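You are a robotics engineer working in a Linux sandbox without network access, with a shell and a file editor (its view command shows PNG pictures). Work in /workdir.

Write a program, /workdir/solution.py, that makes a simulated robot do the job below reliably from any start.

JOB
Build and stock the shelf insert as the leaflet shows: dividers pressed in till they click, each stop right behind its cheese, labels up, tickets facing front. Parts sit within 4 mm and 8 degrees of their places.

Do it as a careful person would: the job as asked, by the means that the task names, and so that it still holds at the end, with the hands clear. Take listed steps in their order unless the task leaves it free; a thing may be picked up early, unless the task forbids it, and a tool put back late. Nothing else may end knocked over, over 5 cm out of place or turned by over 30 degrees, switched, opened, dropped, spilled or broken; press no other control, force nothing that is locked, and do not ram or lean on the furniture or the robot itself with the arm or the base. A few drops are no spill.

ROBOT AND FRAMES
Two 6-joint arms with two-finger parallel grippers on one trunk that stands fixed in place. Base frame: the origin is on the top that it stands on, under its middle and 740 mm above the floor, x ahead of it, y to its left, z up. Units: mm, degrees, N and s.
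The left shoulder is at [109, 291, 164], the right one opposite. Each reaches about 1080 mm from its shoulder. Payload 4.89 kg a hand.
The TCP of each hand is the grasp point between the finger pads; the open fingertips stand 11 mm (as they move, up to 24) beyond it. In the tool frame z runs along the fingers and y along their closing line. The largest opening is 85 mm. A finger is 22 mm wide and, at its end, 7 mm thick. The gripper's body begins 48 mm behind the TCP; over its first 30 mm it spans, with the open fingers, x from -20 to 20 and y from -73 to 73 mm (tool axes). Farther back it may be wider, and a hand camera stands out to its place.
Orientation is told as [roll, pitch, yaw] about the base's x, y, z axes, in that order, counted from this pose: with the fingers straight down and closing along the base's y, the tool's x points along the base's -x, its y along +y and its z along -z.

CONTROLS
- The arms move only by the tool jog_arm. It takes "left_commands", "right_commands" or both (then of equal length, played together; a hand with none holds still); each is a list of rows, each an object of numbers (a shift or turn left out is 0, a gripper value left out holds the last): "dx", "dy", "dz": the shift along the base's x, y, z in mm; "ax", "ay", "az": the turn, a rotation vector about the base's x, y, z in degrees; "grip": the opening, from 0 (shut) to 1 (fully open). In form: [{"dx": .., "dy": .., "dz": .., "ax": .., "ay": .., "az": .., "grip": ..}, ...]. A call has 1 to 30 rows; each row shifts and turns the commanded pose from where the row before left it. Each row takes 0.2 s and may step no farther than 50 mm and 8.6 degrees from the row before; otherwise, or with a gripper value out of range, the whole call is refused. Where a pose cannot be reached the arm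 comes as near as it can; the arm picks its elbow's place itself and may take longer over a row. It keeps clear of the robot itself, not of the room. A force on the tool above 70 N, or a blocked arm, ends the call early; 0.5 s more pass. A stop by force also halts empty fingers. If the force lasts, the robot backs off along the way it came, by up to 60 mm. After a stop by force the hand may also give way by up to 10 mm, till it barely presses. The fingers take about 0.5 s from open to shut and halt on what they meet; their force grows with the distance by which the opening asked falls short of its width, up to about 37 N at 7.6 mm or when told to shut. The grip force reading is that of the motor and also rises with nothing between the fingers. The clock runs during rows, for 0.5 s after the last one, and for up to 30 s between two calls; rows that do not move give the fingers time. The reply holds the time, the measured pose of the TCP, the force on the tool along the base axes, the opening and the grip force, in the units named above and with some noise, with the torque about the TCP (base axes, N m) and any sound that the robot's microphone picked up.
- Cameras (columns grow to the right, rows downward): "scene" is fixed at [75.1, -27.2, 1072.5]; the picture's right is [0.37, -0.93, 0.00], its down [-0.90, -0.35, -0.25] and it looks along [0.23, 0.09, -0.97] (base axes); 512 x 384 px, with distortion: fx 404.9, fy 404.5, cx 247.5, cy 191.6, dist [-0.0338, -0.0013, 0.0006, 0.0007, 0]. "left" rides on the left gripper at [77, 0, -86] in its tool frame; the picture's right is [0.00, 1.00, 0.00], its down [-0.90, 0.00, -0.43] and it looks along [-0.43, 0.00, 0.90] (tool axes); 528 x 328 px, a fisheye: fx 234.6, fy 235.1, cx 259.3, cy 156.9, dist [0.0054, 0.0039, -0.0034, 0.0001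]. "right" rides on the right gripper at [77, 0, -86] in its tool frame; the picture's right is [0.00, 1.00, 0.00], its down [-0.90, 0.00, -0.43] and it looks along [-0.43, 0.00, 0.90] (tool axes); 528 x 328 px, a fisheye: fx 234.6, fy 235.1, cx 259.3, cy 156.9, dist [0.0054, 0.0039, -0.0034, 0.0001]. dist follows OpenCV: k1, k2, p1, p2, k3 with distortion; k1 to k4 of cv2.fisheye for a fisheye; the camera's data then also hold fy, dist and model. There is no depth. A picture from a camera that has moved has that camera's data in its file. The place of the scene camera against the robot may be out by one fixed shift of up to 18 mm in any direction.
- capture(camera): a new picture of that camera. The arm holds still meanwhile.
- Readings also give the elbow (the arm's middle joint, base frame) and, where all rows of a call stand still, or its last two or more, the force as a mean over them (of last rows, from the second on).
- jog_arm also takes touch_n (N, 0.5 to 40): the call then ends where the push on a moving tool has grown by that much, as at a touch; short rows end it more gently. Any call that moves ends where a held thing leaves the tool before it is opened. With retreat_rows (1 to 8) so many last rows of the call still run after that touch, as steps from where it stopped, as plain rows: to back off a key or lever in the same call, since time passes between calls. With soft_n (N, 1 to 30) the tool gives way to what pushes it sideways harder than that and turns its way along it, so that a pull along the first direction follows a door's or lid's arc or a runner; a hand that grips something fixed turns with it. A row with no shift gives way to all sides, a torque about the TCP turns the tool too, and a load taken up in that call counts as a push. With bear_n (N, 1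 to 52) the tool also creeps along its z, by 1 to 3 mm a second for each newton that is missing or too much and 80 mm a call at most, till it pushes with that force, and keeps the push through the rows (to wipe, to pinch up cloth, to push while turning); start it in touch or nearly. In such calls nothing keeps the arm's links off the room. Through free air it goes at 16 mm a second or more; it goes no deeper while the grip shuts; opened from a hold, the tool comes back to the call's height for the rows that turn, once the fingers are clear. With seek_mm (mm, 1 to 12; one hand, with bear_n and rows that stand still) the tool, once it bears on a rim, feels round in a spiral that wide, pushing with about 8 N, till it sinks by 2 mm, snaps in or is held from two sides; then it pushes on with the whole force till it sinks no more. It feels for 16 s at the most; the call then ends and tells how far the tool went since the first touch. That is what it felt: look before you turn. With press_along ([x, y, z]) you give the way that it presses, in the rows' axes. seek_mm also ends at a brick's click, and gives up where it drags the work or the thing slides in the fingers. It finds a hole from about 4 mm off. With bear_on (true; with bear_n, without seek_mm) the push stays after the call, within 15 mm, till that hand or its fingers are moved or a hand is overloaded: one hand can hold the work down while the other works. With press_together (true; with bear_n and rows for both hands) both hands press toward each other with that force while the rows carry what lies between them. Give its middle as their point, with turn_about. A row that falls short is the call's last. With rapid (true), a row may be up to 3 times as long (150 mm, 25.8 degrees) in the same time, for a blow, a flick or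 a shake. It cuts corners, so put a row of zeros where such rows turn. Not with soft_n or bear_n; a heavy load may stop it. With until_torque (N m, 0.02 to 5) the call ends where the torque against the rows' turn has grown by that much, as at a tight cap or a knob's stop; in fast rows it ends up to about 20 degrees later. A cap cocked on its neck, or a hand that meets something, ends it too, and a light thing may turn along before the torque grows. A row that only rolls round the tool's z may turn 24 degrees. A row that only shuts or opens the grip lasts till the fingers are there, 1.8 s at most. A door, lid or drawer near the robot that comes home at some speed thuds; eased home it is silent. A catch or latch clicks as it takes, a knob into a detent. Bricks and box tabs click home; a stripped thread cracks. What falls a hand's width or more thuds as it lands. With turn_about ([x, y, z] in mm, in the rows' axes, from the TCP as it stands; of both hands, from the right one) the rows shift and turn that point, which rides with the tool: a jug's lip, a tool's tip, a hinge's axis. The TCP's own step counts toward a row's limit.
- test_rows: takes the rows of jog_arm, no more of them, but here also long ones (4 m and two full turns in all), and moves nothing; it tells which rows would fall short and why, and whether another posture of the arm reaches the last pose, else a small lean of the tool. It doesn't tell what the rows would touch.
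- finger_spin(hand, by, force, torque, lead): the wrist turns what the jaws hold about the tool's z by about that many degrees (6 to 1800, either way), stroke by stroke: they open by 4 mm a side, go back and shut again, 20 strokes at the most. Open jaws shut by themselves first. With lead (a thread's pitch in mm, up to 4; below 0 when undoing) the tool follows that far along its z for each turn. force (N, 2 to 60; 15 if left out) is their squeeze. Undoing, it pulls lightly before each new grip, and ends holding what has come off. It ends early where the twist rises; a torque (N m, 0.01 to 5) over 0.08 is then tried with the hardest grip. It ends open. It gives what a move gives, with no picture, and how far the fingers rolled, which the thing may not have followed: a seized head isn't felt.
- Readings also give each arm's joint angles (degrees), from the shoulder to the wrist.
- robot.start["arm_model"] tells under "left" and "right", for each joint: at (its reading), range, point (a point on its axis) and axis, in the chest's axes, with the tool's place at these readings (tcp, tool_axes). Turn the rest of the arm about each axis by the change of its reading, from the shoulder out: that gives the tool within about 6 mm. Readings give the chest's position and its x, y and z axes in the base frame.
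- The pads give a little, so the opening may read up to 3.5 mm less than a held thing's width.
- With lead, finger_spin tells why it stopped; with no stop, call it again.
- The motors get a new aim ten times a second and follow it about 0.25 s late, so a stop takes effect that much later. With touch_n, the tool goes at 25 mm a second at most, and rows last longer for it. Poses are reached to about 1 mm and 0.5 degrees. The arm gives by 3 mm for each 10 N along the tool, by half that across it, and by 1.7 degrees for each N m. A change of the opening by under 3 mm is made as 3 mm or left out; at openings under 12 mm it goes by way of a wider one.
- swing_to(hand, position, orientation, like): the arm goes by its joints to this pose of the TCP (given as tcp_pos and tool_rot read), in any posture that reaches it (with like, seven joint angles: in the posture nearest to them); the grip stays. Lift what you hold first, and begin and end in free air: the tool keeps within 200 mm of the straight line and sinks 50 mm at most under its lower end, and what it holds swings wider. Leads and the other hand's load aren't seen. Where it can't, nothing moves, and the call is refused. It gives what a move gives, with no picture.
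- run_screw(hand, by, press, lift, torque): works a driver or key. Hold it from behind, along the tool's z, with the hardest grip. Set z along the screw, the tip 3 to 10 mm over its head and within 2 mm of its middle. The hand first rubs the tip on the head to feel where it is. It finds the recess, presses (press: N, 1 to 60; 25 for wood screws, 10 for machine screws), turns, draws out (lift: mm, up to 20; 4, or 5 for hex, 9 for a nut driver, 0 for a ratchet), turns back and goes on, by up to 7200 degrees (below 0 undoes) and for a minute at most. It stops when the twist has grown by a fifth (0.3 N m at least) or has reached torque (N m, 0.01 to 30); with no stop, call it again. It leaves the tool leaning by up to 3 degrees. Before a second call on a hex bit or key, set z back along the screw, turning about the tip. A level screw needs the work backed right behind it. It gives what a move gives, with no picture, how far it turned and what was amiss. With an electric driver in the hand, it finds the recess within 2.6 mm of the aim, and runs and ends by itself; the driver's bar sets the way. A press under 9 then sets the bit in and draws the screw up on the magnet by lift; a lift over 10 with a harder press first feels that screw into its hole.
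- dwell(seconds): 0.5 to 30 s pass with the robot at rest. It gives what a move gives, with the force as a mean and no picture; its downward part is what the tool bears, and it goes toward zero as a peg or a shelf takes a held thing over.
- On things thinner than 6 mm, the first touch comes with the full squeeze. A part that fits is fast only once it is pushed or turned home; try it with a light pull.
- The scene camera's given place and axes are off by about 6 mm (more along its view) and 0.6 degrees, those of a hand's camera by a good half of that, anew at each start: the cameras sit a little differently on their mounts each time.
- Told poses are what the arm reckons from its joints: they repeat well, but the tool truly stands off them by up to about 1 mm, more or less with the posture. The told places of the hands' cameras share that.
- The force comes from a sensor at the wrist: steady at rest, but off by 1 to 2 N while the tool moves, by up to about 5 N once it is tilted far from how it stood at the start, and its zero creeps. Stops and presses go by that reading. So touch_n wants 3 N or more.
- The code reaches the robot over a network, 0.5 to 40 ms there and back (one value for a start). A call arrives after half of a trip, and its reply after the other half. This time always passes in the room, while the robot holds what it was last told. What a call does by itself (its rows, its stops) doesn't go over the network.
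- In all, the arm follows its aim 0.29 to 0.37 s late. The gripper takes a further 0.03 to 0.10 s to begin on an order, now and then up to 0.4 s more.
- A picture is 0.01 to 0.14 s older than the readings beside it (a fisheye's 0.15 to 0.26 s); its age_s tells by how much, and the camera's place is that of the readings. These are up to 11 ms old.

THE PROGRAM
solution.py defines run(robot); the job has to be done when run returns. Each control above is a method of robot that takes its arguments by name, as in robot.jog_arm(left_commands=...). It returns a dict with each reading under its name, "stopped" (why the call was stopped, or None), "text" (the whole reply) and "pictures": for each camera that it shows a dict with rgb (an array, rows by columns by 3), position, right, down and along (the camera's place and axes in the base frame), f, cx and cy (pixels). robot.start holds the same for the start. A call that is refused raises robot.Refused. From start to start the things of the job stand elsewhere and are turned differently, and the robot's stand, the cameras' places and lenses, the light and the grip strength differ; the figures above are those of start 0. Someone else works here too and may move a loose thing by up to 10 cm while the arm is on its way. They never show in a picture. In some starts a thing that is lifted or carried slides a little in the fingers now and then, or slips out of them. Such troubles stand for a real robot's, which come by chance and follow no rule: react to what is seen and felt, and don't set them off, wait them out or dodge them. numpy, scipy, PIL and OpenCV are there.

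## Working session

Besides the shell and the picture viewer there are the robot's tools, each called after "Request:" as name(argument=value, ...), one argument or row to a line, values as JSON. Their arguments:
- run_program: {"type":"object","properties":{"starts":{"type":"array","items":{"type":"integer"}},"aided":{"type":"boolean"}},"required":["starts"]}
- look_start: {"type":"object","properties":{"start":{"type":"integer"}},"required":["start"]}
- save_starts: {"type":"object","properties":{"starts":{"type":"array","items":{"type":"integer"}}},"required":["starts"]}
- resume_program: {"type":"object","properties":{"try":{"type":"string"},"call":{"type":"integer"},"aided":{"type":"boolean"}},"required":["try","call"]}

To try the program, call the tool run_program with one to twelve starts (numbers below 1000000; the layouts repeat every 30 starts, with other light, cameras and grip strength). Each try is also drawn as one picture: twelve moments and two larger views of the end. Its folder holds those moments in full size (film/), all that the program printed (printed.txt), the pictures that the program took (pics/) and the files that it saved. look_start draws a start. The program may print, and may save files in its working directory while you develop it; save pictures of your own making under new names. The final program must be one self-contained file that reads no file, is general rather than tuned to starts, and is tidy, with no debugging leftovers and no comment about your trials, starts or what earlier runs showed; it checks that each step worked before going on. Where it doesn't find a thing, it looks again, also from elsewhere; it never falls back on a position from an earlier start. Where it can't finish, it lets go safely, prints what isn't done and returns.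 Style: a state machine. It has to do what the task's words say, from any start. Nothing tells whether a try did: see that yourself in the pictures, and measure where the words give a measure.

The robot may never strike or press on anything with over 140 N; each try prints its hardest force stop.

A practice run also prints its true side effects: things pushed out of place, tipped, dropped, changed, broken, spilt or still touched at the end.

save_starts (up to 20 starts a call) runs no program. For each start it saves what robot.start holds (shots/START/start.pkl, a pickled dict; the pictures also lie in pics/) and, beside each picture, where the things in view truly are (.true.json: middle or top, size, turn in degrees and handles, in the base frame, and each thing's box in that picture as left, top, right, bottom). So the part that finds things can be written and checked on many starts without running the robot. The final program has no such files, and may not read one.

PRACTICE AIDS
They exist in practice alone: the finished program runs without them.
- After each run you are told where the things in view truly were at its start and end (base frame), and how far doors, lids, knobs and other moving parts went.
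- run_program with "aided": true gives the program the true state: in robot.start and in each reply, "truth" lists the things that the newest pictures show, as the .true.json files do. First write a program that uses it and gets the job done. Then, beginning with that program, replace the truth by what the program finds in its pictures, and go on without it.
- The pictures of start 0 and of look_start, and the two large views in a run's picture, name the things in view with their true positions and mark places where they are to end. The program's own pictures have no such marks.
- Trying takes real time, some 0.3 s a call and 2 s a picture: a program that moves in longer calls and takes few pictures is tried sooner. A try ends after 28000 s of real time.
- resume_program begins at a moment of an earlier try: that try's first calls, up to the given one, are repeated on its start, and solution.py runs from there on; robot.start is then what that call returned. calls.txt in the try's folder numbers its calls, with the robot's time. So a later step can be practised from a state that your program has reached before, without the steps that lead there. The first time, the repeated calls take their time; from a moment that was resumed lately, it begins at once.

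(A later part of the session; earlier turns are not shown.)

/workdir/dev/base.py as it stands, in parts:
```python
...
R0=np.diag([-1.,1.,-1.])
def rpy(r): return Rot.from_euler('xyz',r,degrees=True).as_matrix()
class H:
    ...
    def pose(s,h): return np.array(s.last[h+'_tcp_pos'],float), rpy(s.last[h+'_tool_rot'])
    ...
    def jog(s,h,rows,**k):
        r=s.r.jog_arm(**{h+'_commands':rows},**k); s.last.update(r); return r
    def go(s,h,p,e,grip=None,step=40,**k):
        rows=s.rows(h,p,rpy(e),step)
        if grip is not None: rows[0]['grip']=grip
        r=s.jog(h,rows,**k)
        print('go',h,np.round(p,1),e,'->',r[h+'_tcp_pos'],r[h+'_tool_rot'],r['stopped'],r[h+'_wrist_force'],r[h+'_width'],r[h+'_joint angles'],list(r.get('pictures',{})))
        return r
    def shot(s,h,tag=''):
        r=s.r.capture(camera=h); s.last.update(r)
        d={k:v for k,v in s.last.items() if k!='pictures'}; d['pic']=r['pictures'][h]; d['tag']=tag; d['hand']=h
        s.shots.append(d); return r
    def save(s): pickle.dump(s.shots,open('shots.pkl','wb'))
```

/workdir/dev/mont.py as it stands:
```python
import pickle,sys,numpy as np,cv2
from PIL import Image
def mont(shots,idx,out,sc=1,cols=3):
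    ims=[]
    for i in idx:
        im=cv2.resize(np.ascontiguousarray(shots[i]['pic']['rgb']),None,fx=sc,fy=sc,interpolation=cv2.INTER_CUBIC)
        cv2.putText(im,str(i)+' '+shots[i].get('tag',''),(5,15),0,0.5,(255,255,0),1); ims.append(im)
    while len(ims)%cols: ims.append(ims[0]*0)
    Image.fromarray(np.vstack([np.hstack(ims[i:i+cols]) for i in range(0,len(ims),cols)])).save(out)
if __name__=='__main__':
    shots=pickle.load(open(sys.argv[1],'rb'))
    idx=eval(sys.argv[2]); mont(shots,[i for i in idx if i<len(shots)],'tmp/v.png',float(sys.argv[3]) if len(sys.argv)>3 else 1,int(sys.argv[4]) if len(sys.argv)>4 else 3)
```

View /workdir/tmp/v1.png

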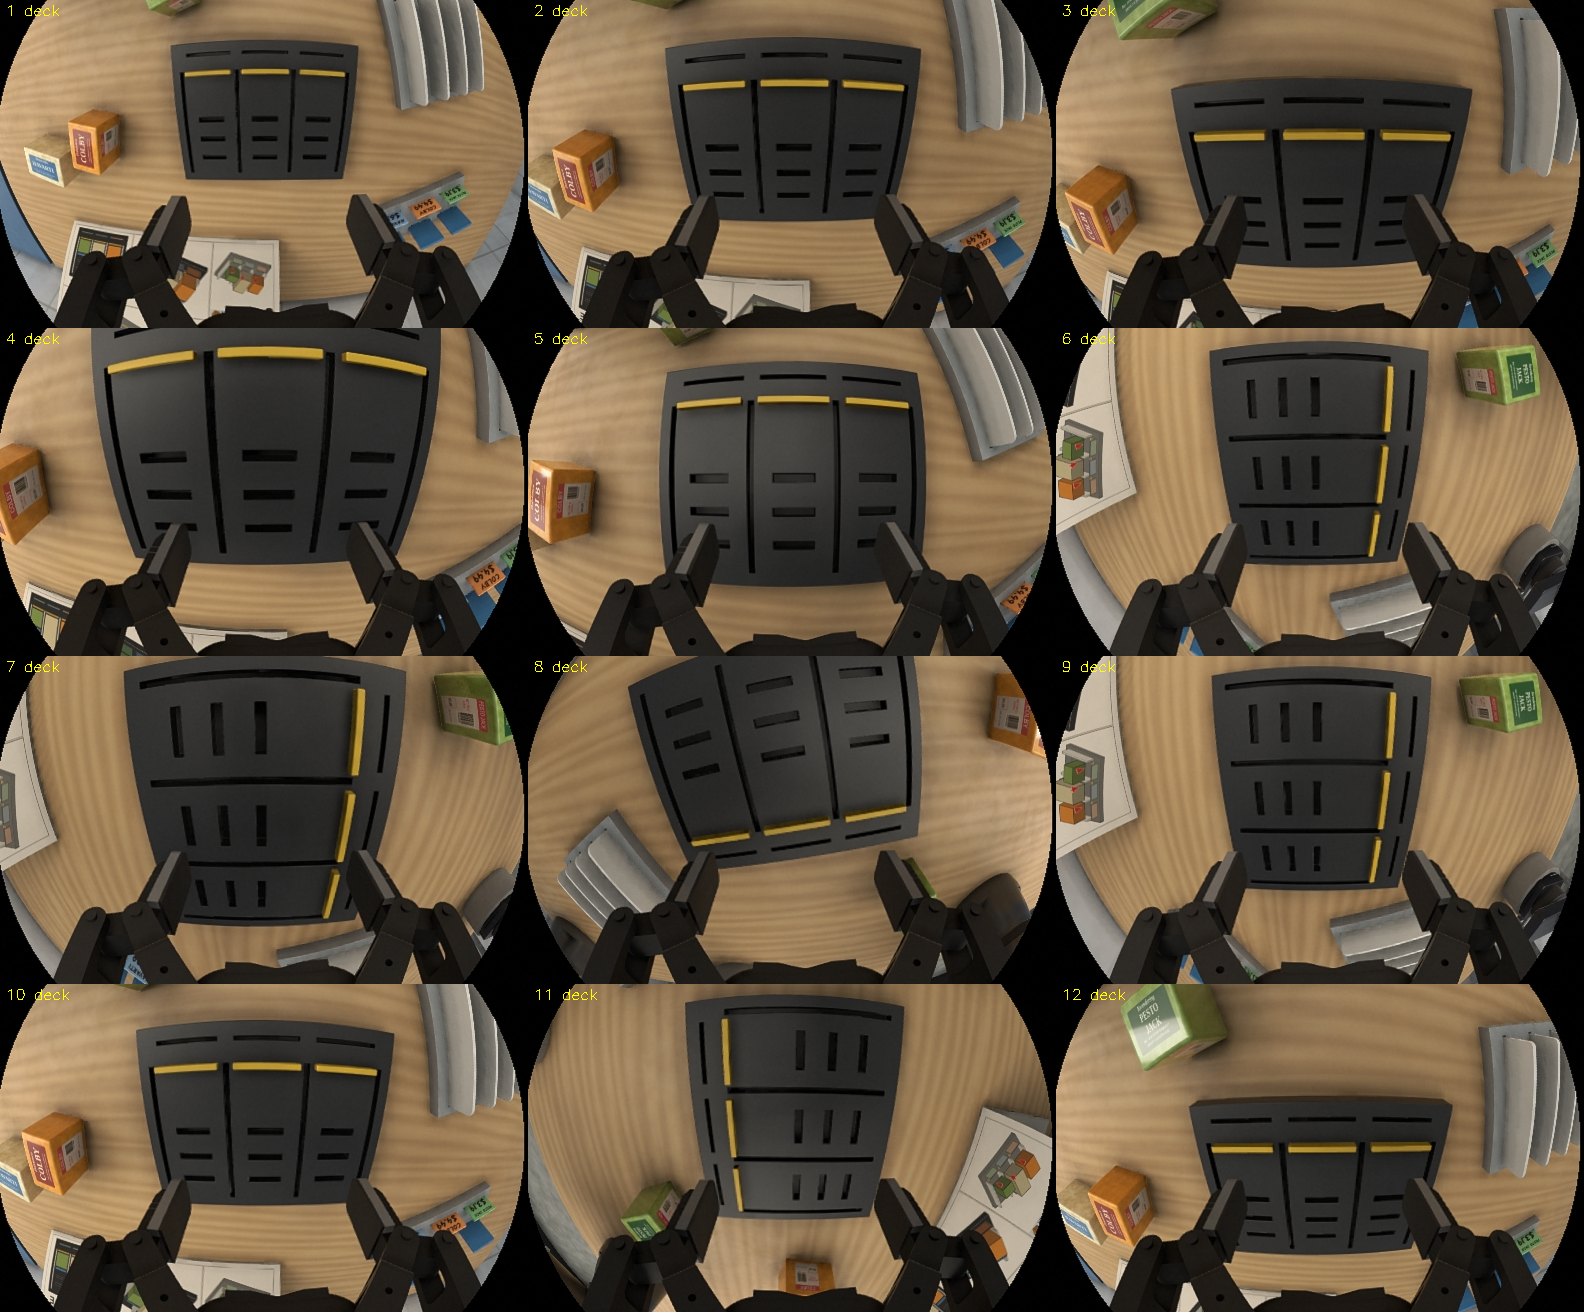

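View /workdir/tmp/v.png

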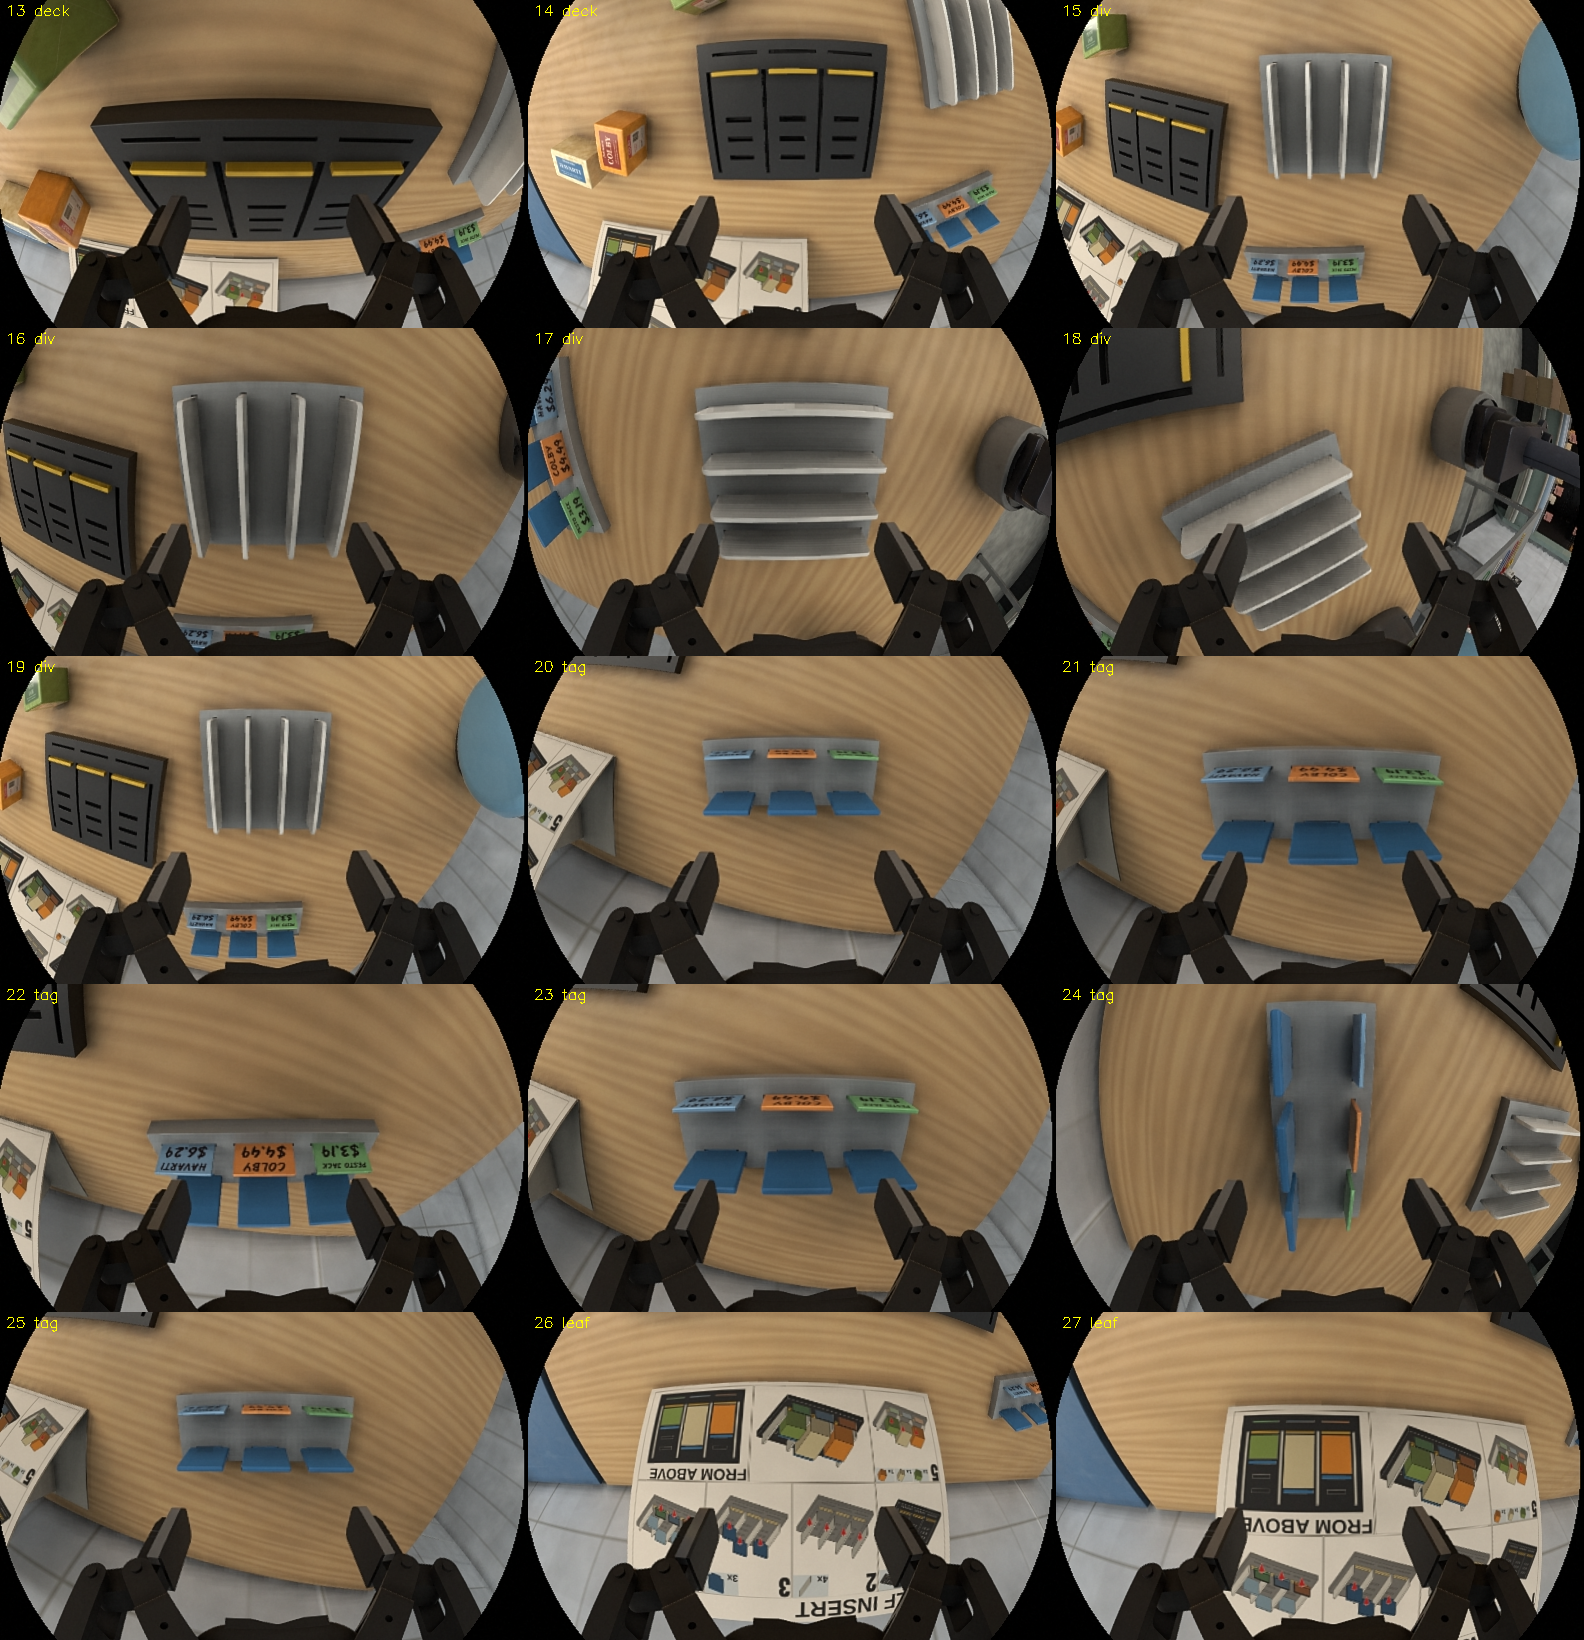

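```bash
cd /workdir; cat > dev/cam.py <<'EOF'
import numpy as np,cv2,pickle
from PIL import Image
def project(pic,P):
    A=np.array([pic['right'],pic['down'],pic['along']],float)
    q=(np.asarray(P,float)-pic['position'])@A.T
    r=np.hypot(q[...,0],q[...,1])+1e-9; k=pic['dist']
    if pic['model']=='fisheye':
        t=np.arctan2(r,q[...,2]); t2=t*t
        td=t*(1+t2*(k[0]+t2*(k[1]+t2*(k[2]+t2*k[3]))))
        x=td*q[...,0]/r; y=td*q[...,1]/r
    else:
        x=q[...,0]/q[...,2]; y=q[...,1]/q[...,2]; r2=x*x+y*y; g=1+r2*(k[0]+r2*(k[1]+r2*k[4]))
        x,y=x*g+2*k[2]*x*y+k[3]*(r2+2*x*x), y*g+k[2]*(r2+2*y*y)+2*k[3]*x*y
    return np.stack([pic['f']*x+pic['cx'],pic['fy']*y+pic['cy']],-1)
def plane(pic,o,a,b,ra,rb,res):
    u=np.arange(ra[0],ra[1],res); v=np.arange(rb[0],rb[1],res)
    P=np.array(o,float)+u[None,:,None]*np.array(a,float)+v[:,None,None]*np.array(b,float)
    m=project(pic,P).astype(np.float32)
    return cv2.remap(np.ascontiguousarray(pic['rgb']),m[...,0],m[...,1],cv2.INTER_CUBIC)
EOF
python3 -c "
import sys; sys.path.insert(0,'dev')
from cam import *
S=pickle.load(open('runs/004_start10/shots.pkl','rb'))
ims=[]
for i in [5,10,9,11]:
    im=plane(S[i]['pic'],[344,-140,18],[0,-1,0],[-1,0,0],(-120,120),(-100,100),1/3)
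    im=(255*(im/255.)**0.6).astype(np.uint8)
    for k in range(-120,121,10):
        cv2.line(im,(360+3*k,0),(360+3*k,8 if k%50 else 20),(255,0,0)); cv2.line(im,(0,300+3*k),(8 if k%50 else 20,300+3*k),(255,0,0))
    ims.append(im)
Image.fromarray(np.vstack([np.hstack(ims[:2]),np.hstack(ims[2:])])).save('tmp/v.png')
from base import *
for s in S[:6]:
    R=rpy(s['right_tool_rot'])@R0; p=s['pic']
    print(R.T@(p['position']-s['right_tcp_pos']),R.T@p['along'],R.T@p['right'],p['age_s'])
"
```

```text
[ 76.50003422  -0.44978293 -86.06847541] [-4.30551932e-01 -6.75349425e-04  9.02608602e-01] [0.0012986  0.99999918 0.00134079] 0.245
[ 76.6  -0.8 -86. ] [-4.308e-01 -7.000e-04  9.025e-01] [0.0015 1.     0.0015] 0.238
[ 76.55068001  -0.9        -86.26652532] [-4.30675902e-01 -6.00000000e-04  9.02549704e-01] [0.00169755 1.         0.00140296] 0.242
[ 76.8  -0.8 -86.2] [-4.300e-01 -6.000e-04  9.029e-01] [0.0015 1.     0.0013] 0.236
[ 76.40112866  -0.8        -86.13383505] [-4.29754346e-01 -3.00000000e-04  9.02905378e-01] [0.0014965  1.         0.00100523] 0.24
[ 76.50551067  -0.50089773 -86.20015046] [-4.29471323e-01 -8.47469269e-04  9.03136842e-01] [5.83466782e-04 1.00001025e+00 1.19008566e-03] 0.233
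```

View /workdir/tmp/v.png

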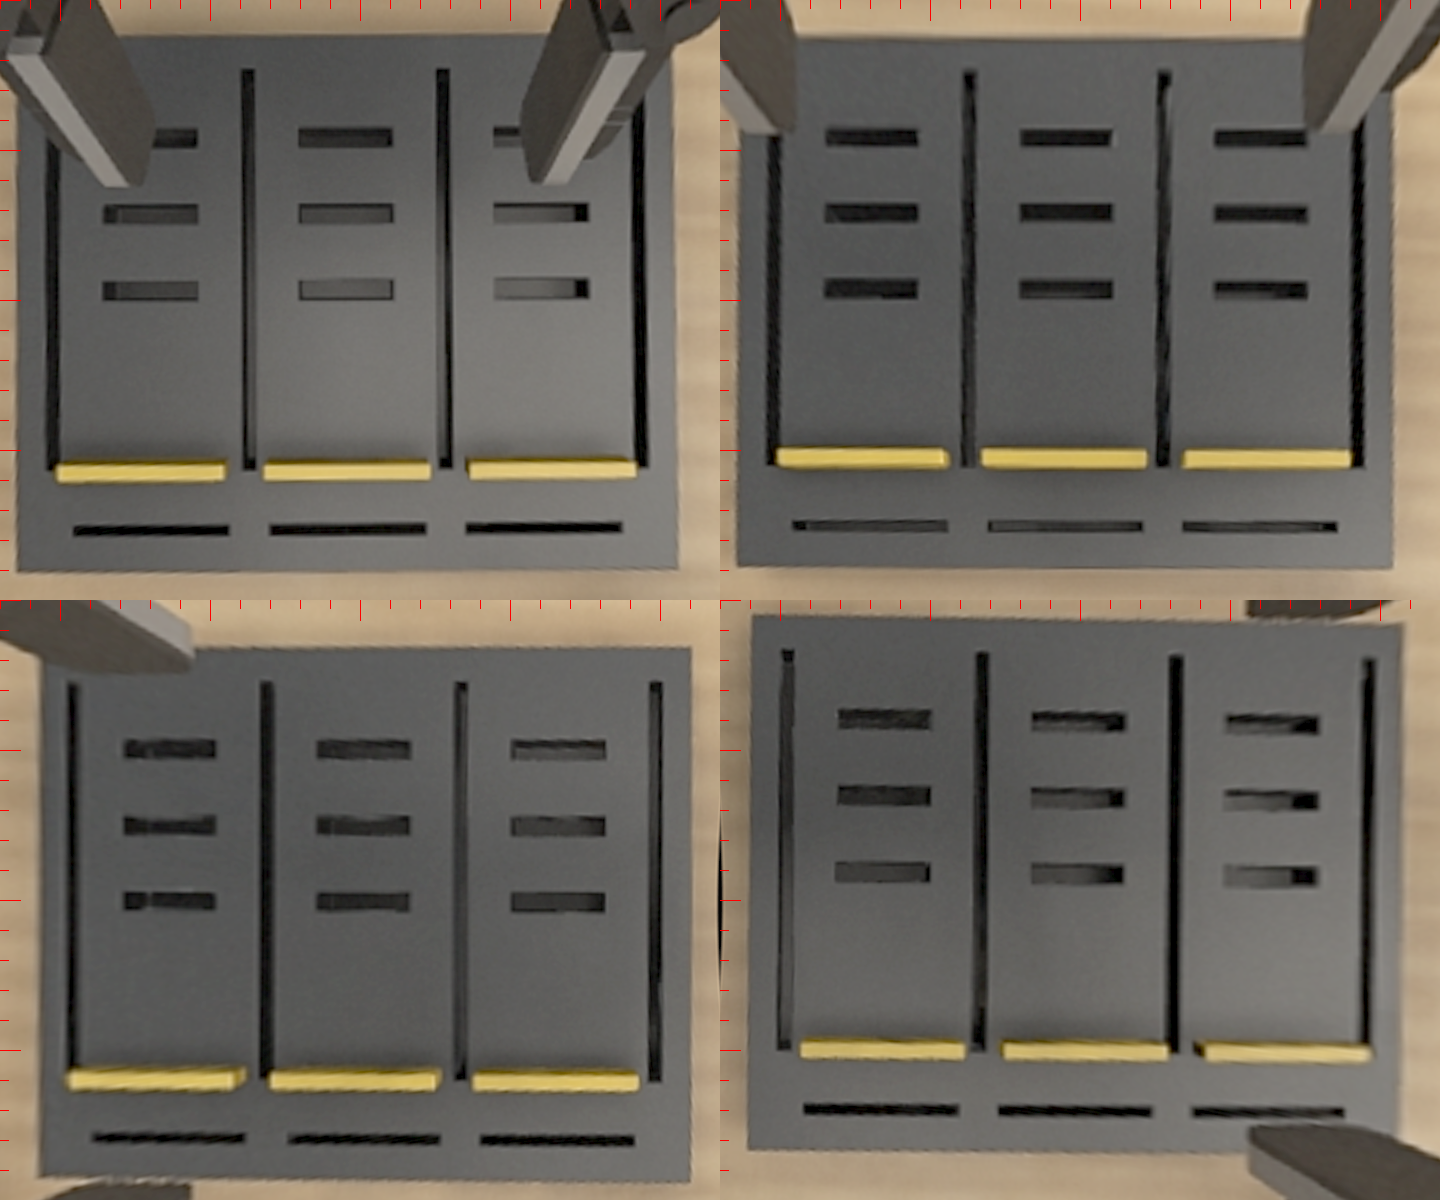

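```bash
cd /workdir; cat >> dev/base.py <<'EOF'
    def still(s,h,n=2,**k): return s.jog(h,[dict(dx=0,**k) for _ in range(n)])
    def fine(s,h,p,e,grip=None,n=3):
        R=rpy(e)
        for i in range(n):
            rows=s.rows(h,p,R)
            if grip is not None and i==0: rows[0]['grip']=grip
            r=s.jog(h,rows+[dict(dx=0)]*2)
            q,Q=s.pose(h); er=np.degrees(Rot.from_matrix(Q@R.T).as_rotvec())
            print('  fine',i,np.round(q-p,1),np.round(er,2),r['stopped'],r[h+'_wrist_force'],r[h+'_width'],r['t'])
            if np.abs(q-p).max()<0.25 and np.abs(er).max()<0.15: break
        return r
EOF
cat dev/base.py > solution.py; cat >> solution.py <<'EOF'
def run(robot):
    h=H(robot)
    T=robot.start['truth']
    h.go('right',[450,-140,330],[0,0,0])
    for i in range(3):
        r=robot.dwell(seconds=0.5); h.last.update(r); print(r['right_tcp_pos'],r['right_tool_rot'])
    D=np.array([344,-140,0.]); DR=np.array([237,90,0.]); TR=np.array([510,137,0.])
    for off,e in [([20,0,200],[0,0,0]),([20,0,120],[0,0,0]),([40,0,70],[0,0,0]),([60,0,80],[0,25,0]),([0,20,120],[0,0,90]),([0,30,70],[0,0,90]),([-20,0,120],[0,0,178]),([0,20,120],[0,0,90]),([20,0,120],[0,0,0]),([0,-20,120],[0,0,-90]),([-60,0,60],[0,-25,0])]:
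        h.fine('right',D+off,e); h.shot('right','deck')
    h.fine('right',[344-25,-140+32,70],[0,0,0],grip=0)
    h.still('right',4); h.shot('right','closed')
    r=h.jog('right',[dict(dz=-2)]*20,touch_n=4); print(r['text'])
    r=h.still('right',3); print(r['right_tcp_pos'],r['right_wrist_force'])
    h.fine('right',[344,-140,180],[0,0,0])
    h.fine('left',[400,200,250],[0,0,0])
    h.go('left',[380,330,250],[0,0,0])
    def look(name,P,e,z,place):
        P=np.array(P,float)
        h.fine('right',[P[0],P[1],150],e,grip=0.25)
        h.fine('right',[P[0],P[1],z+45],e); h.shot('right',name)
        h.fine('right',[P[0],P[1],z],e); h.shot('right',name)
        r=h.jog('right',[dict(grip=0)]); r=h.still('right',2); print(r['text'])
        h.shot('right',name)
        h.fine('right',[P[0],P[1],z+30],e); h.shot('right',name)
        h.fine('right',[P[0],P[1],200],e); h.shot('right',name)
        h.fine('right',[360,100,200],[0,0,0]); h.shot('right',name)
        h.fine('left',[380,330,250],[0,0,-90]);
        h.fine('left',[360,200,170],[0,-55,-90]); h.shot('left',name)
        h.fine('left',[380,330,250],[0,0,-90]);
        h.fine('right',[P[0],P[1],200],e)
        h.fine('right',[P[0],P[1],z+20],e)
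        r=h.jog('right',[dict(dz=-2)]*11,touch_n=5); print(r['stopped'],r['right_tcp_pos'],r['right_wrist_force'],r['text'][-200:])
        h.jog('right',[dict(grip=0.25)])
        h.fine('right',[P[0],P[1],180],e)
    look('div',[243,73],[0,0,17],52,0)
    look('stop',[534,146],[0,0,109],72,0)
    look('tick',[485,129],[0,0,109],52,0)
    h.fine('right',[360,100,200],[0,0,0],grip=1)
    h.fine('left',[380,330,250],[0,0,-90]);
    h.fine('left',[360,230,170],[0,-55,-90]); 
    h.fine('right',[360,100,200],[0,0,90])
    for g in (1,0.7,0.63,0.25,0.05):
        h.jog('right',[dict(grip=g)]);h.still('right',2);h.shot('left','g%.2f'%g);h.shot('right','g%.2f'%g); print(g,h.last['right_width'])
    h.save()
EOF
```

```text
(no output)
```

Request:
run_program(
  starts=[10],
  aided=true,
)

```text
start 10: the program ran to its end; ended at 291 s after 235 calls; force stops 0; side effects: none; picture: runs/005_start10/film.png
truly, at the start (base frame, mm): lane stop middle [512.0, 210.0, 40.0], turned -71.0 degrees; colby ticket middle [485.0, 129.0, 27.0], turned -71.0 degrees; colby block middle [366.0, -375.0, 30.0], turned 167.0 degrees; lane stop middle [534.0, 146.0, 40.0], turned -71.0 degrees; havarti ticket middle [507.0, 65.0, 27.0], turned -71.0 degrees; havarti block middle [394.0, -488.0, 30.0], turned 76.0 degrees; lane stop middle [556.0, 81.0, 40.0], turned -71.0 degrees; pesto jack ticket middle [463.0, 193.0, 27.0], turned -71.0 degrees; pesto jack block middle [188.0, -242.0, 30.0], turned 110.0 degrees; lane divider middle [221.0, 145.0, 29.0], turned -73.0 degrees; lane divider middle [232.0, 109.0, 29.0], turned -73.0 degrees; lane divider middle [243.0, 73.0, 29.0], turned -73.0 degrees; lane divider middle [254.0, 36.0, 29.0], turned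 -73.0 degrees; shelf insert leaflet middle [650.0, -327.0, 133.0], turned -91.0 degrees; tag rack middle [510.0, 137.0, 9.0], turned -71.0 degrees; shelf deck middle [344.0, -140.0, 13.0], turned -90.0 degrees
truly, at the end (base frame, mm): lane stop middle [512.0, 210.0, 40.0], turned -71.0 degrees; colby ticket middle [484.0, 130.0, 27.0], turned -71.0 degrees; colby block middle [366.0, -375.0, 30.0], turned 167.0 degrees; lane stop middle [534.0, 146.0, 40.0], turned -71.0 degrees; havarti ticket middle [506.0, 65.0, 27.0], turned -71.0 degrees; havarti block middle [394.0, -488.0, 30.0], turned 76.0 degrees; lane stop middle [556.0, 81.0, 40.0], turned -71.0 degrees; pesto jack ticket middle [463.0, 193.0, 27.0], turned -71.0 degrees; pesto jack block middle [188.0, -242.0, 30.0], turned 110.0 degrees; lane divider middle [221.0, 145.0, 29.0], turned -73.0 degrees; lane divider middle [232.0, 109.0, 29.0], turned -73.0 degrees; lane divider middle [243.0, 73.0, 29.0], turned -73.0 degrees; lane divider middle [254.0, 36.0, 29.0], turned -73.0 degrees; divider rack middle [237.0, 90.0, 8.0], turned -73.0 degrees; tag rack middle [509.0, 137.0, 9.0], turned -71.0 degrees; shelf deck middle [344.0, -140.0, 13.0], turned -90.0 degrees
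  0.23  0.17] None [0.0, 1.5, -0.1] 85.3 234.5
  fine 1 [ 0.4 -0.1 -0.5] [-0.2   0.23  0.17] None [-0.1, 2.0, -0.7] 85.3 235.7
  fine 2 [-0.8 -0.3  0.6] [ 0.2  -0.06 -0.32] None [0.0, 1.8, 0.2] 85.3 236.9
  fine 0 [ 0.9  0.3 -1. ] [-0.2 -0.3 -0.3] None [-0.4, -0.3, -0.3] 85.3 239.4
  fine 1 [ 0.1 -0.5  0. ] [0.1 0.1 0.2] None [-0.3, -0.4, -0.5] 85.3 240.6
  fine 2 [-0.8 -0.1  0. ] [0.1 0.1 0.2] None [-0.3, 0.3, -0.4] 85.3 241.8
  fine 0 [-0.7  0.5  0.9] [-0.48  0.16 -0.5 ] None [-1.4, -1.2, 0.3] 2.8 245.6
  fine 1 [ 0.3 -0.3 -0.1] [0.22 0.29 0.1 ] None [-0.9, -0.6, -0.3] 2.8 246.9
  fine 2 [ 0.7  0.5 -0.3] [-0.06 -0.13  0.1 ] None [-1.2, 0.2, -0.5] 2.8 248.1
  fine 0 [-0.7  0.   1. ] [-0.06 -0.13  0.1 ] None [-0.6, -0.9, -0.2] 2.8 249.9
  fine 1 [ 0.5  0.2 -0.1] [-0.06 -0.13  0.1 ] None [-0.4, -0.6, -0.2] 2.8 251.1
  fine 2 [-0.5 -0.3  0.1] [0.22 0.29 0.1 ] None [-0.6, 0.1, 0.1] 2.8 252.3
stopped in row 11 (right hand): the force on the tool changed by as much as was asked; the commanded pose now lies on the row's line, as far along as the tool got [484.9, 129.3, 52.6] [-0.4, -0.6, 1.6] 0], [0.0, 1.0, 0.0], [0.0, 0.0, 1.0]]
stopped in row 11 (right hand): the force on the tool changed by as much as was asked; the commanded pose now lies on the row's line, as far along as the tool got
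  fine 0 [-0.5 -0.4  0.1] [ 0.1  -0.28 -0.4 ] None [-1.3, -0.3, -0.2] 20.9 258.2
  fine 1 [-0.4 -0.3  0. ] [-0.32 -0.    0.1 ] None [-1.7, -0.4, -0.9] 20.9 259.4
  fine 2 [ 0.1  0.2 -0.1] [0.32 0.   0.1 ] None [0.0, -0.6, -0.8] 20.9 260.6
  fine 0 [ 1.2 -0.3 -0.2] [ 0.2 -0.2  0.1] None [-0.9, 0.0, -0.3] 84.8 264.4
  fine 1 [-0.3 -0.3 -0.1] [-0.2  0.1  0.1] None [-1.5, -1.0, 0.4] 84.8 265.6
  fine 2 [ 0.1  0.4 -0.4] [-0.2  0.1  0.1] None [-0.7, -0.4, 0.3] 84.8 266.9
  fine 0 [0.8 0.2 0.2] [0.1 0.1 0.2] None [-0.4, 0.0, -0.4] 85.3 268.1
  fine 1 [-0.8 -0.2  0.2] [-0.2 -0.3 -0.3] None [-0.3, -0.1, -0.4] 85.3 269.3
  fine 2 [-0.7 -0.3  0.1] [0.1 0.1 0.2] None [-0.2, -0.2, -0.5] 85.3 270.5
  fine 0 [0.9 0.7 0.4] [-0.   -0.23 -0.27] None [0.3, 1.7, -0.4] 85.3 272.9
  fine 1 [-0.7  0.5 -0.8] [0.3  0.17 0.15] None [0.4, 1.5, -0.2] 85.3 274.1
  fine 2 [ 0.5 -0.2  0.4] [-0.4   0.06  0.22] None [0.4, 1.7, 0.0] 85.3 275.4
  fine 0 [ 0.   0.6 -0.1] [-0.3  0.4 -0.4] None [-0.5, -0.6, -0.9] 84.8 278.8
  fine 1 [ 0.2 -0.5  0.2] [0.1 0.1 0.1] None [-1.2, 0.4, -0.6] 84.8 280.0
  fine 2 [-0.6  0.2  0.1] [0.1 0.1 0.1] None [-0.7, 0.5, -0.8] 84.8 281.2
1 84.8
0.7 60.1
0.63 54.0
0.25 20.9
0.05 4.1
```

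```bash
cd /workdir; cut -c1-200 runs/005_start10/printed.txt | grep -v "^left_\|^chest\|elbow\|joint" | head -90; python3 dev/mont.py runs/005_start10/shots.pkl "range(11,33)" 0.75 4
```

```text
go right [ 450 -140  330] [0, 0, 0] -> [449.8, -140.1, 329.7] [0.1, -0.2, 0.0] None [-0.2, 0.6, -0.9] 85.3 [19.5, -4.3, 0.0, 96.7, 92.7, 90.0, 19.5] []
[449.9, -140.0, 329.6] [0.0, -0.1, 0.0]
[449.9, -140.0, 329.6] [0.0, -0.1, 0.0]
[449.9, -140.0, 329.6] [0.0, -0.1, 0.0]
  fine 0 [ 0.3 -0.3  0.5] [ 0.1 -0.1  0. ] None [-0.3, 0.0, -0.1] 85.3 6.1
  fine 1 [-0.6  0.3 -0.8] [ 0.  -0.1  0. ] None [-0.3, -0.6, -0.5] 85.3 7.3
  fine 2 [0.4 0.2 0.4] [0.  0.5 0. ] None [-0.5, -0.2, -0.1] 85.3 8.5
  fine 0 [ 0.3 -0.7  0.1] [-0.1 -0.2 -0. ] None [-0.4, -0.9, 0.1] 85.3 10.2
  fine 1 [-0.6  0.  -0.1] [-0.1 -0.2 -0. ] None [-0.4, -0.2, -0.1] 85.3 11.4
  fine 2 [ 0.   0.7 -0.2] [ 0.2  0.2 -0. ] None [-0.9, -0.7, 0.4] 85.3 12.6
  fine 0 [ 0.4 -0.9  0.4] [-0.1 -0.1 -0. ] None [-0.6, -0.4, 0.4] 85.3 14.0
  fine 1 [0.2 0.7 0.6] [-0.1 -0.1 -0. ] None [-0.9, -0.2, 0.2] 85.3 15.3
  fine 2 [-0.3 -0.2 -0.4] [ 0.2  0.3 -0. ] None [-0.4, -0.2, 0.5] 85.3 16.5
  fine 0 [-0.1 -0.2  0.1] [ 0.  -0.3  0. ] None [0.1, -1.1, 0.0] 85.3 18.3
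  fine 1 [ 0.  -0.2  0. ] [-0.18  0.4   0.09] None [0.3, -1.5, 1.1] 85.3 19.6
  fine 2 [0.1 0.5 0. ] [ 0.09 -0.4   0.06] None [-0.4, -0.8, -0.1] 85.3 20.8
  fine 0 [ 0.  -0.3 -1.2] [-0.3  0.  -0.1] None [-1.0, 0.4, -0.3] 85.3 24.2
  fine 1 [ 0.2 -0.4  0.8] [-0.3  0.1 -0.1] None [-0.8, 0.1, -0.1] 85.3 25.4
  fine 2 [ 0.3 -0.4 -0.2] [ 0.4  0.2 -0.1] None [-0.5, -0.7, 0.4] 85.3 26.6
  fine 0 [-0.5  0.2  0. ] [ 0.1 -0.3  0.4] None [-0.7, 0.1, 0.7] 85.3 28.1
  fine 1 [-0.4  0.3  0.1] [-0.3  0.  -0.1] None [-1.1, -0.3, 0.2] 85.3 29.3
  fine 2 [ 0.9 -0.6  0.2] [ 0.4  0.1 -0.1] None [-0.6, -0.3, 0.1] 85.3 30.5
  fine 0 [ 0.4  0.5 -1. ] [-0.21 -0.19 -0.  ] None [-1.1, 0.1, -0.4] 85.3 33.9
  fine 1 [-0.3 -0.3 -0.1] [-0.2  -0.09 -0.  ] None [-1.1, -0.1, 0.0] 85.3 35.2
  fine 2 [-0.3 -0.4 -0.1] [ 0.5  -0.02 -0.  ] None [-0.8, 0.0, -0.4] 85.3 36.4
  fine 0 [0.2 0.8 0. ] [ 0.1 -0.1 -0. ] None [-1.4, -0.3, 0.3] 85.3 39.8
  fine 1 [ 0.6 -0.7 -0.1] [ 0.1 -0.1  0.1] None [0.0, 0.4, -0.2] 85.3 41.0
  fine 2 [-0.3 -0.1 -0.2] [-0.3  0.2  0.1] None [-0.7, -0.1, 0.1] 85.3 42.2
  fine 0 [0.2 0.  0.2] [ 0.1  0.1 -0.4] None [-0.1, 0.5, -0.2] 85.3 45.7
  fine 1 [0.1 0.  0.2] [-0.3 -0.3  0.2] None [-0.4, -0.1, 0.4] 85.3 46.9
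  fine 2 [0.2 0.  0.1] [0.1 0.1 0.2] None [-0.8, 0.1, 0.1] 85.3 48.1
  fine 0 [-0.9 -1.2 -0.2] [ 0.1 -0.4 -0.2] None [-1.1, -0.6, 0.2] 85.3 51.6
  fine 1 [ 0.4  0.6 -0.4] [ 0.   0.3 -0.2] None [-0.4, -0.1, -0.5] 85.3 52.8
  fine 2 [-0.3 -0.2  0.9] [-0.3 -0.1  0.3] None [-0.4, -0.9, -1.0] 85.3 54.0
  fine 0 [-0.7  0.4 -0.3] [ 0.   0.3 -0.1] None [-1.8, 0.2, -0.9] 85.3 57.4
  fine 1 [ 0.2 -0.2 -0.3] [ 0.09 -0.4  -0.16] None [-1.4, -0.2, -0.3] 85.3 58.7
  fine 2 [ 0.8  0.5 -0.4] [-0.   0.3  0.4] None [-0.6, 0.4, -1.1] 85.3 59.9
  fine 0 [-1.1  0.   0.7] [-0.1 -0.2 -0.1] None [-0.2, -0.5, 0.0] 0.0 61.7
  fine 1 [ 0.8  0.1 -0.5] [ 0.2  0.1 -0.1] None [-0.1, -0.6, -0.2] 0.0 62.9
  fine 2 [-0.7  0.1  0.5] [-0.5  0.  -0.1] None [-0.4, -0.2, -0.5] 0.0 64.2
t: 69.3
right_tcp_pos: [318.3, -108.1, 42.1]
right_tool_rot: [-0.5, 0.0, -0.1]
right_wrist_force: [-0.7, 0.0, 0.6]
right_moment: [0.04, -0.15, 0.01]
right_width: 0.0
right_grasp_force: 30.1
stopped in row 16 (right hand): the force on the tool changed by as much as was asked; the commanded pose now lies on the row's line, as far along as the tool got
[318.3, -108.1, 42.1] [-0.5, -0.1, 0.4]
  fine 0 [-0.1 -0.1  0.4] [ 0.1  0.3 -0.1] None [-0.2, -0.5, 0.1] 0.0 72.3
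  fine 1 [ 0.6 -0.6 -0.5] [ 0.3 -0.4  0.4] None [-0.6, -0.8, -0.2] 0.0 73.5
  fine 2 [-0.2  0.1  0.4] [-0.2 -0.1 -0.1] None [-0.8, -0.3, -0.4] 0.0 74.8
  fine 0 [ 0.4 -0.1  0.1] [0. 0. 0.] None [-0.1, -0.2, -0.6] 85.3 77.0
  fine 1 [-0.1  0.5 -0.1] [0. 0. 0.] None [0.1, -0.3, -0.5] 85.3 78.2
  fine 2 [-0.1 -1.   0. ] [0. 0. 0.] None [-0.1, -0.6, -0.1] 85.3 79.4
go left [380 330 250] [0, 0, 0] -> [379.9, 330.5, 249.7] [-0.2, -0.1, 0.0] None [0.0, -0.2, -0.2] 85.3 [-8.3, -25.8, 0.0, 123.9, 98.1, 89.8, -8.3] []
  fine 0 [-0.5  0.2 -0.2] [-0.34  0.42 -0.1 ] None [-1.1, -0.1, -0.1] 20.9 83.0
  fine 1 [ 0.8  0.2 -0.4] [ 0.16  0.15 -0.1 ] None [-0.4, -0.4, -0.1] 20.9 84.3
  fine 2 [-0.2  0.   0.7] [-0.23 -0.28  0.4 ] None [-0.5, -1.0, 0.3] 20.9 85.5
  fine 0 [-0.3  0.4 -0.1] [ 0.47 -0.17 -0.3 ] None [-0.5, -0.7, 0.3] 20.9 86.9
  fine 1 [ 0.7 -0.3  0.3] [ 0.07  0.12 -0.3 ] None [-1.3, -0.2, 0.0] 20.9 88.1
  fine 2 [-0.9 -0.4  0.1] [-0.23 -0.28  0.2 ] None [-1.0, -0.6, -0.2] 20.9 89.3
  fine 0 [ 1.   0.4 -0.4] [0.07 0.12 0.2 ] None [-0.4, -0.4, 0.0] 20.9 90.8
  fine 1 [-0.6  0.1 -0.5] [0.07 0.12 0.2 ] None [-0.9, -0.6, 0.6] 20.9 92.0
  fine 2 [ 0.3 -0.3  0.5] [-0.23 -0.28 -0.3 ] None [-0.9, -0.3, 0.1] 20.9 93.2
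t: 95.3
right_tcp_pos: [243.2, 72.7, 52.5]
right_tool_rot: [-0.2, -0.2, 16.7]
right_wrist_force: [-0.8, -0.1, 0.0]
right_mean force: [-1.01, -0.27, 0.01]
right_moment: [0.08, -0.08, 0.03]
right_width: 4.1
right_grasp_force: 32.9
  fine 0 [0.1 0.2 0.4] [-0.06  0.19  0.3 ] None [0.4, -0.8, -0.1] 4.1 96.5
  fine 1 [ 0.   0.2 -0.8] [-0.06  0.19 -0.3 ] None [-0.3, 0.2, -0.2] 4.1 97.7
  fine 2 [-0.2 -0.1  0.2] [-0.06  0.19 -0.2 ] None [-1.2, 0.0, -0.1] 4.1 98.9
  fine 0 [ 0.  -0.2  0.3] [ 0.02 -0.41  0.2 ] None [-0.9, -1.0, -0.7] 4.1 100.5
  fine 1 [ 0.1 -0.1  0.1] [-0.09  0.29  0.2 ] None [-0.6, 0.0, -0.7] 4.1 101.8
  fine 2 [ 0.  -0.2  0. ] [ 0.32 -0.01 -0.3 ] None [-0.2, -0.9, -0.3] 4.1 103.0
  fine 0 [-0.6 -0.1 -0.2] [-0.3 -0.1  0.1] None [-0.3, -0.4, -0.8] 4.1 104.8
  fine 1 [ 0.2  0.9 -0.5] [-0.3 -0.1  0.1] None [-0.8, -0.6, -0.5] 4.1 106.0
  fine 2 [ 0.2 -0.8  0.7] [0.4 0.  0.1] None [-0.4, 0.0, -0.3] 4.1 107.2
  fine 0 [0.2 0.3 0.2] [-0.   0.1 -0. ] None [-0.3, -0.2, -0.1] 85.3 110.7
  fine 1 [0.1 0.3 0.2] [-0.   0.1 -0. ] None [0.1, -0.1, -0.3] 85.3 111.9
  fine 2 [0.1 0.3 0.2] [-0.   0.1 -0. ] None [0.0, 0.1, 0.0] 85.3 113.1
  fine 0 [-0.3 -0.1 -0.3] [-0.   -0.23  0.23] None [0.3, 1.9, -0.1] 85.3 115.5
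  fine 1 [-0.3 -0.1 -0.3] [-0.   -0.23  0.23] None [0.3, 2.0, 0.0] 85.3 116.8
  fine 2 [-0.1  0.  -0.3] [-0.1   0.34 -0.19] None [-0.2, 2.1, 0.4] 85.3 118.0
  fine 0 [-0.1  0.2  0.6] [ 0.   0.1 -0.2] None [-0.6, -0.4, -0.4] 85.3 120.4
  fine 1 [ 0.   0.3 -0.3] [-0.   0.1  0.3] None [-0.5, -0.4, -0.4] 85.3 121.6
```

View /workdir/tmp/v.png

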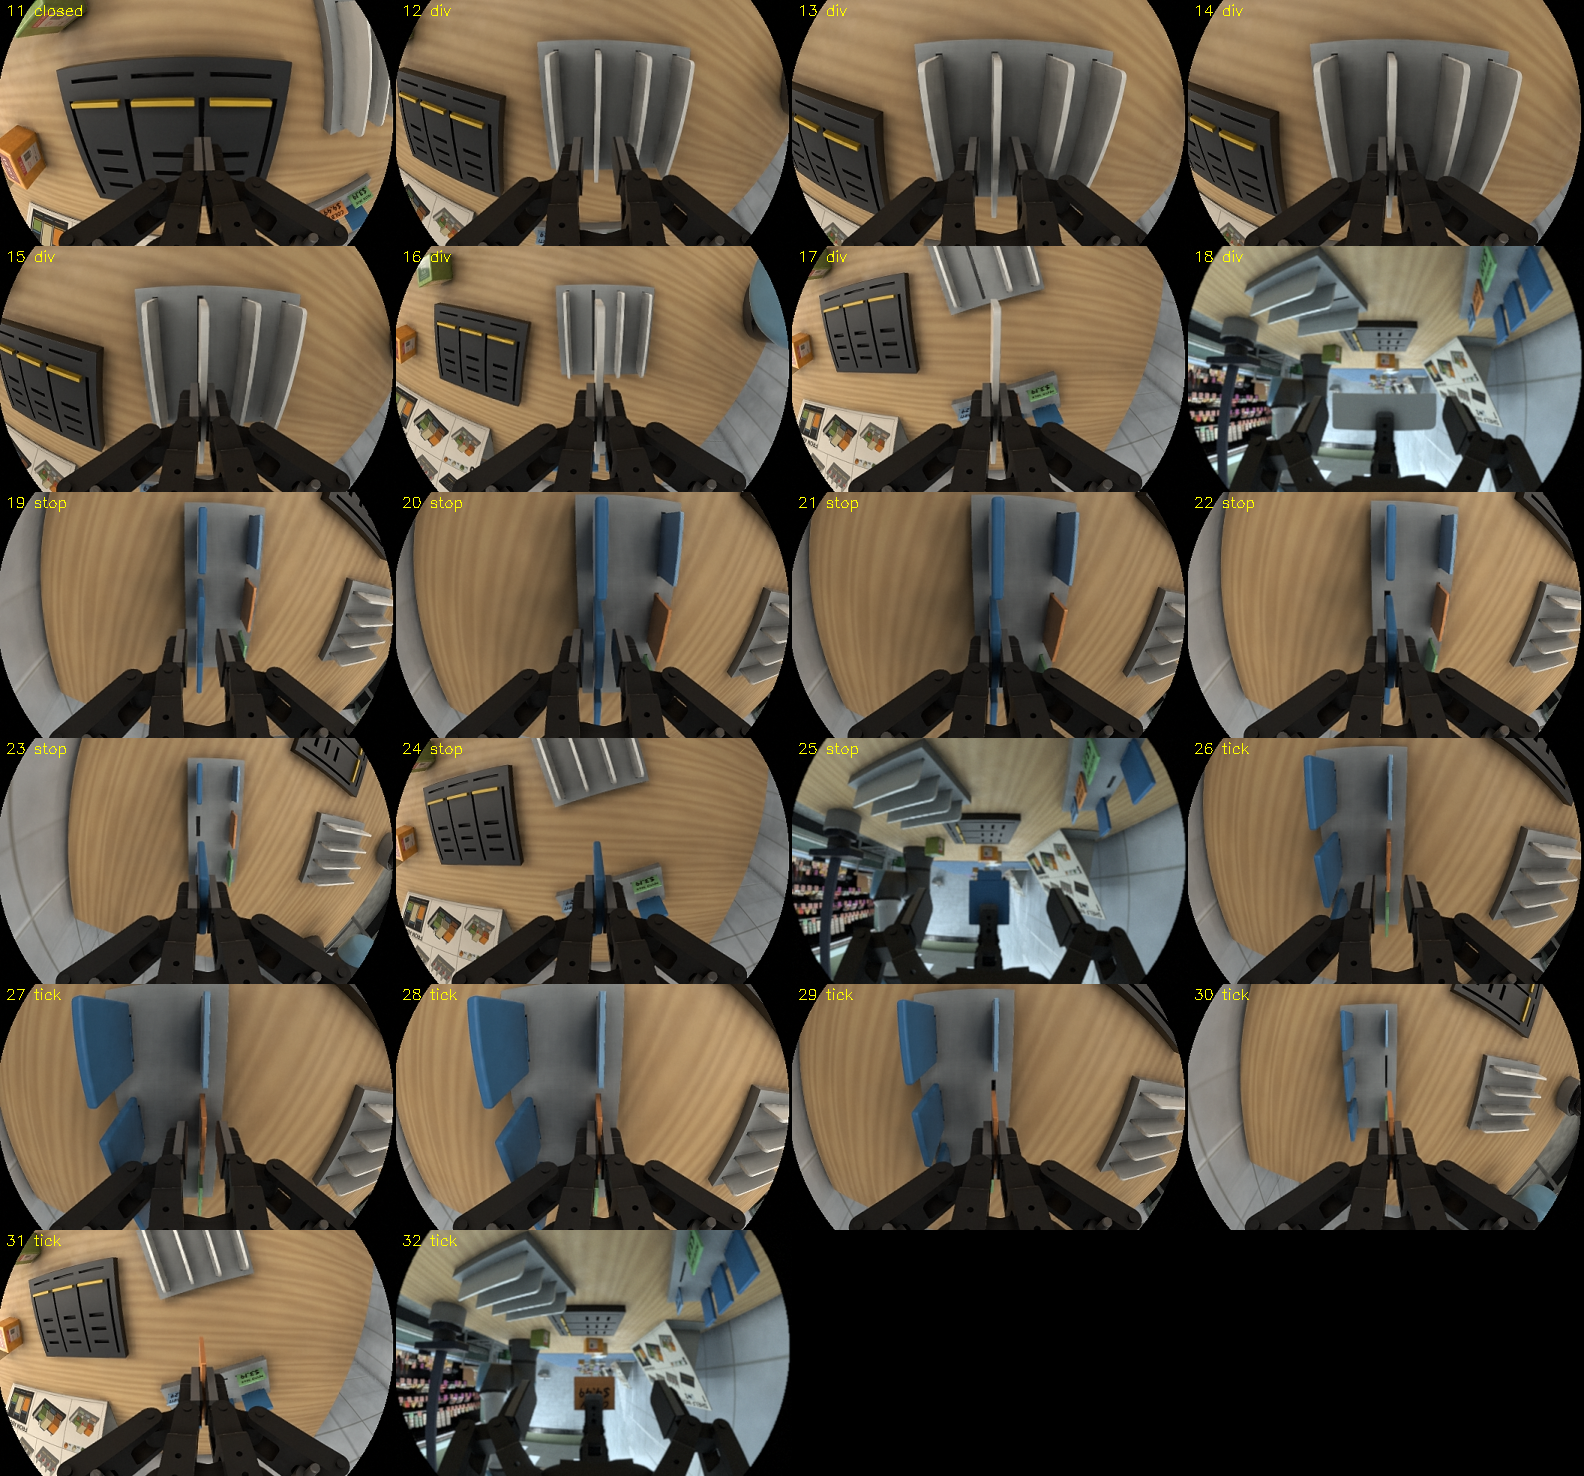

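```bash
cd /workdir; cp runs/005_start10/shots.pkl dev/geo.pkl; cat dev/base.py > solution.py; cat >> solution.py <<'EOF'
def run(robot):
    h=H(robot)
    C=[*h.pose('right')]
    def to(p,e,tag='',still=2,**k):
        R=rpy(e); d=np.array(p,float)-C[0]; rv=Rot.from_matrix(R@C[1].T).as_rotvec(degrees=True)
        n=int(max(1,np.ceil(np.linalg.norm(d)/40),np.ceil(np.linalg.norm(rv)/8)))
        rows=[dict(dx=d[0]/n,dy=d[1]/n,dz=d[2]/n,ax=rv[0]/n,ay=rv[1]/n,az=rv[2]/n) for _ in range(n)]
        r=h.jog('right',rows+[dict(dx=0)]*still,**k); C[0]=np.array(p,float); C[1]=R
        q,Q=h.pose('right'); er=np.degrees(Rot.from_matrix(Q@R.T).as_rotvec())
        print(tag,np.round(p,2),np.round(e,2),'pos',np.round(q,1),'err',np.round(q-p,1),np.round(er,2),r['right_joint angles'])
    rng=np.random.default_rng(0)
    P=np.array([344,-140,150.])
    to([450,-140,300],[0,0,0])
    for i in range(8):
        to(P+rng.uniform(-30,30,3),rng.uniform(-5,5,3),'big'); to(P,[0,0,0],'back')
    for i in range(1,11): to(P+[0,0.2*i,0],[0,0,0],'y')
    for i in range(9,-1,-1): to(P+[0,0.2*i,0],[0,0,0],'y')
    for i in range(1,9): to(P,[0,0,0.15*i],'az')
    for i in range(7,-1,-1): to(P,[0,0,0.15*i],'az')
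    for i in range(1,9): to(P,[0.15*i,0,0],'ax')
    to(P+[0,0,10],[0,0,0])
    for i in range(0,8):
        to(P+[0,0.2*i,10],[0,0,0.1*i],'up'); to(P+[0,0.2*i,0],[0,0,0.1*i],'dn')
EOF
```

```text
(no output)
```

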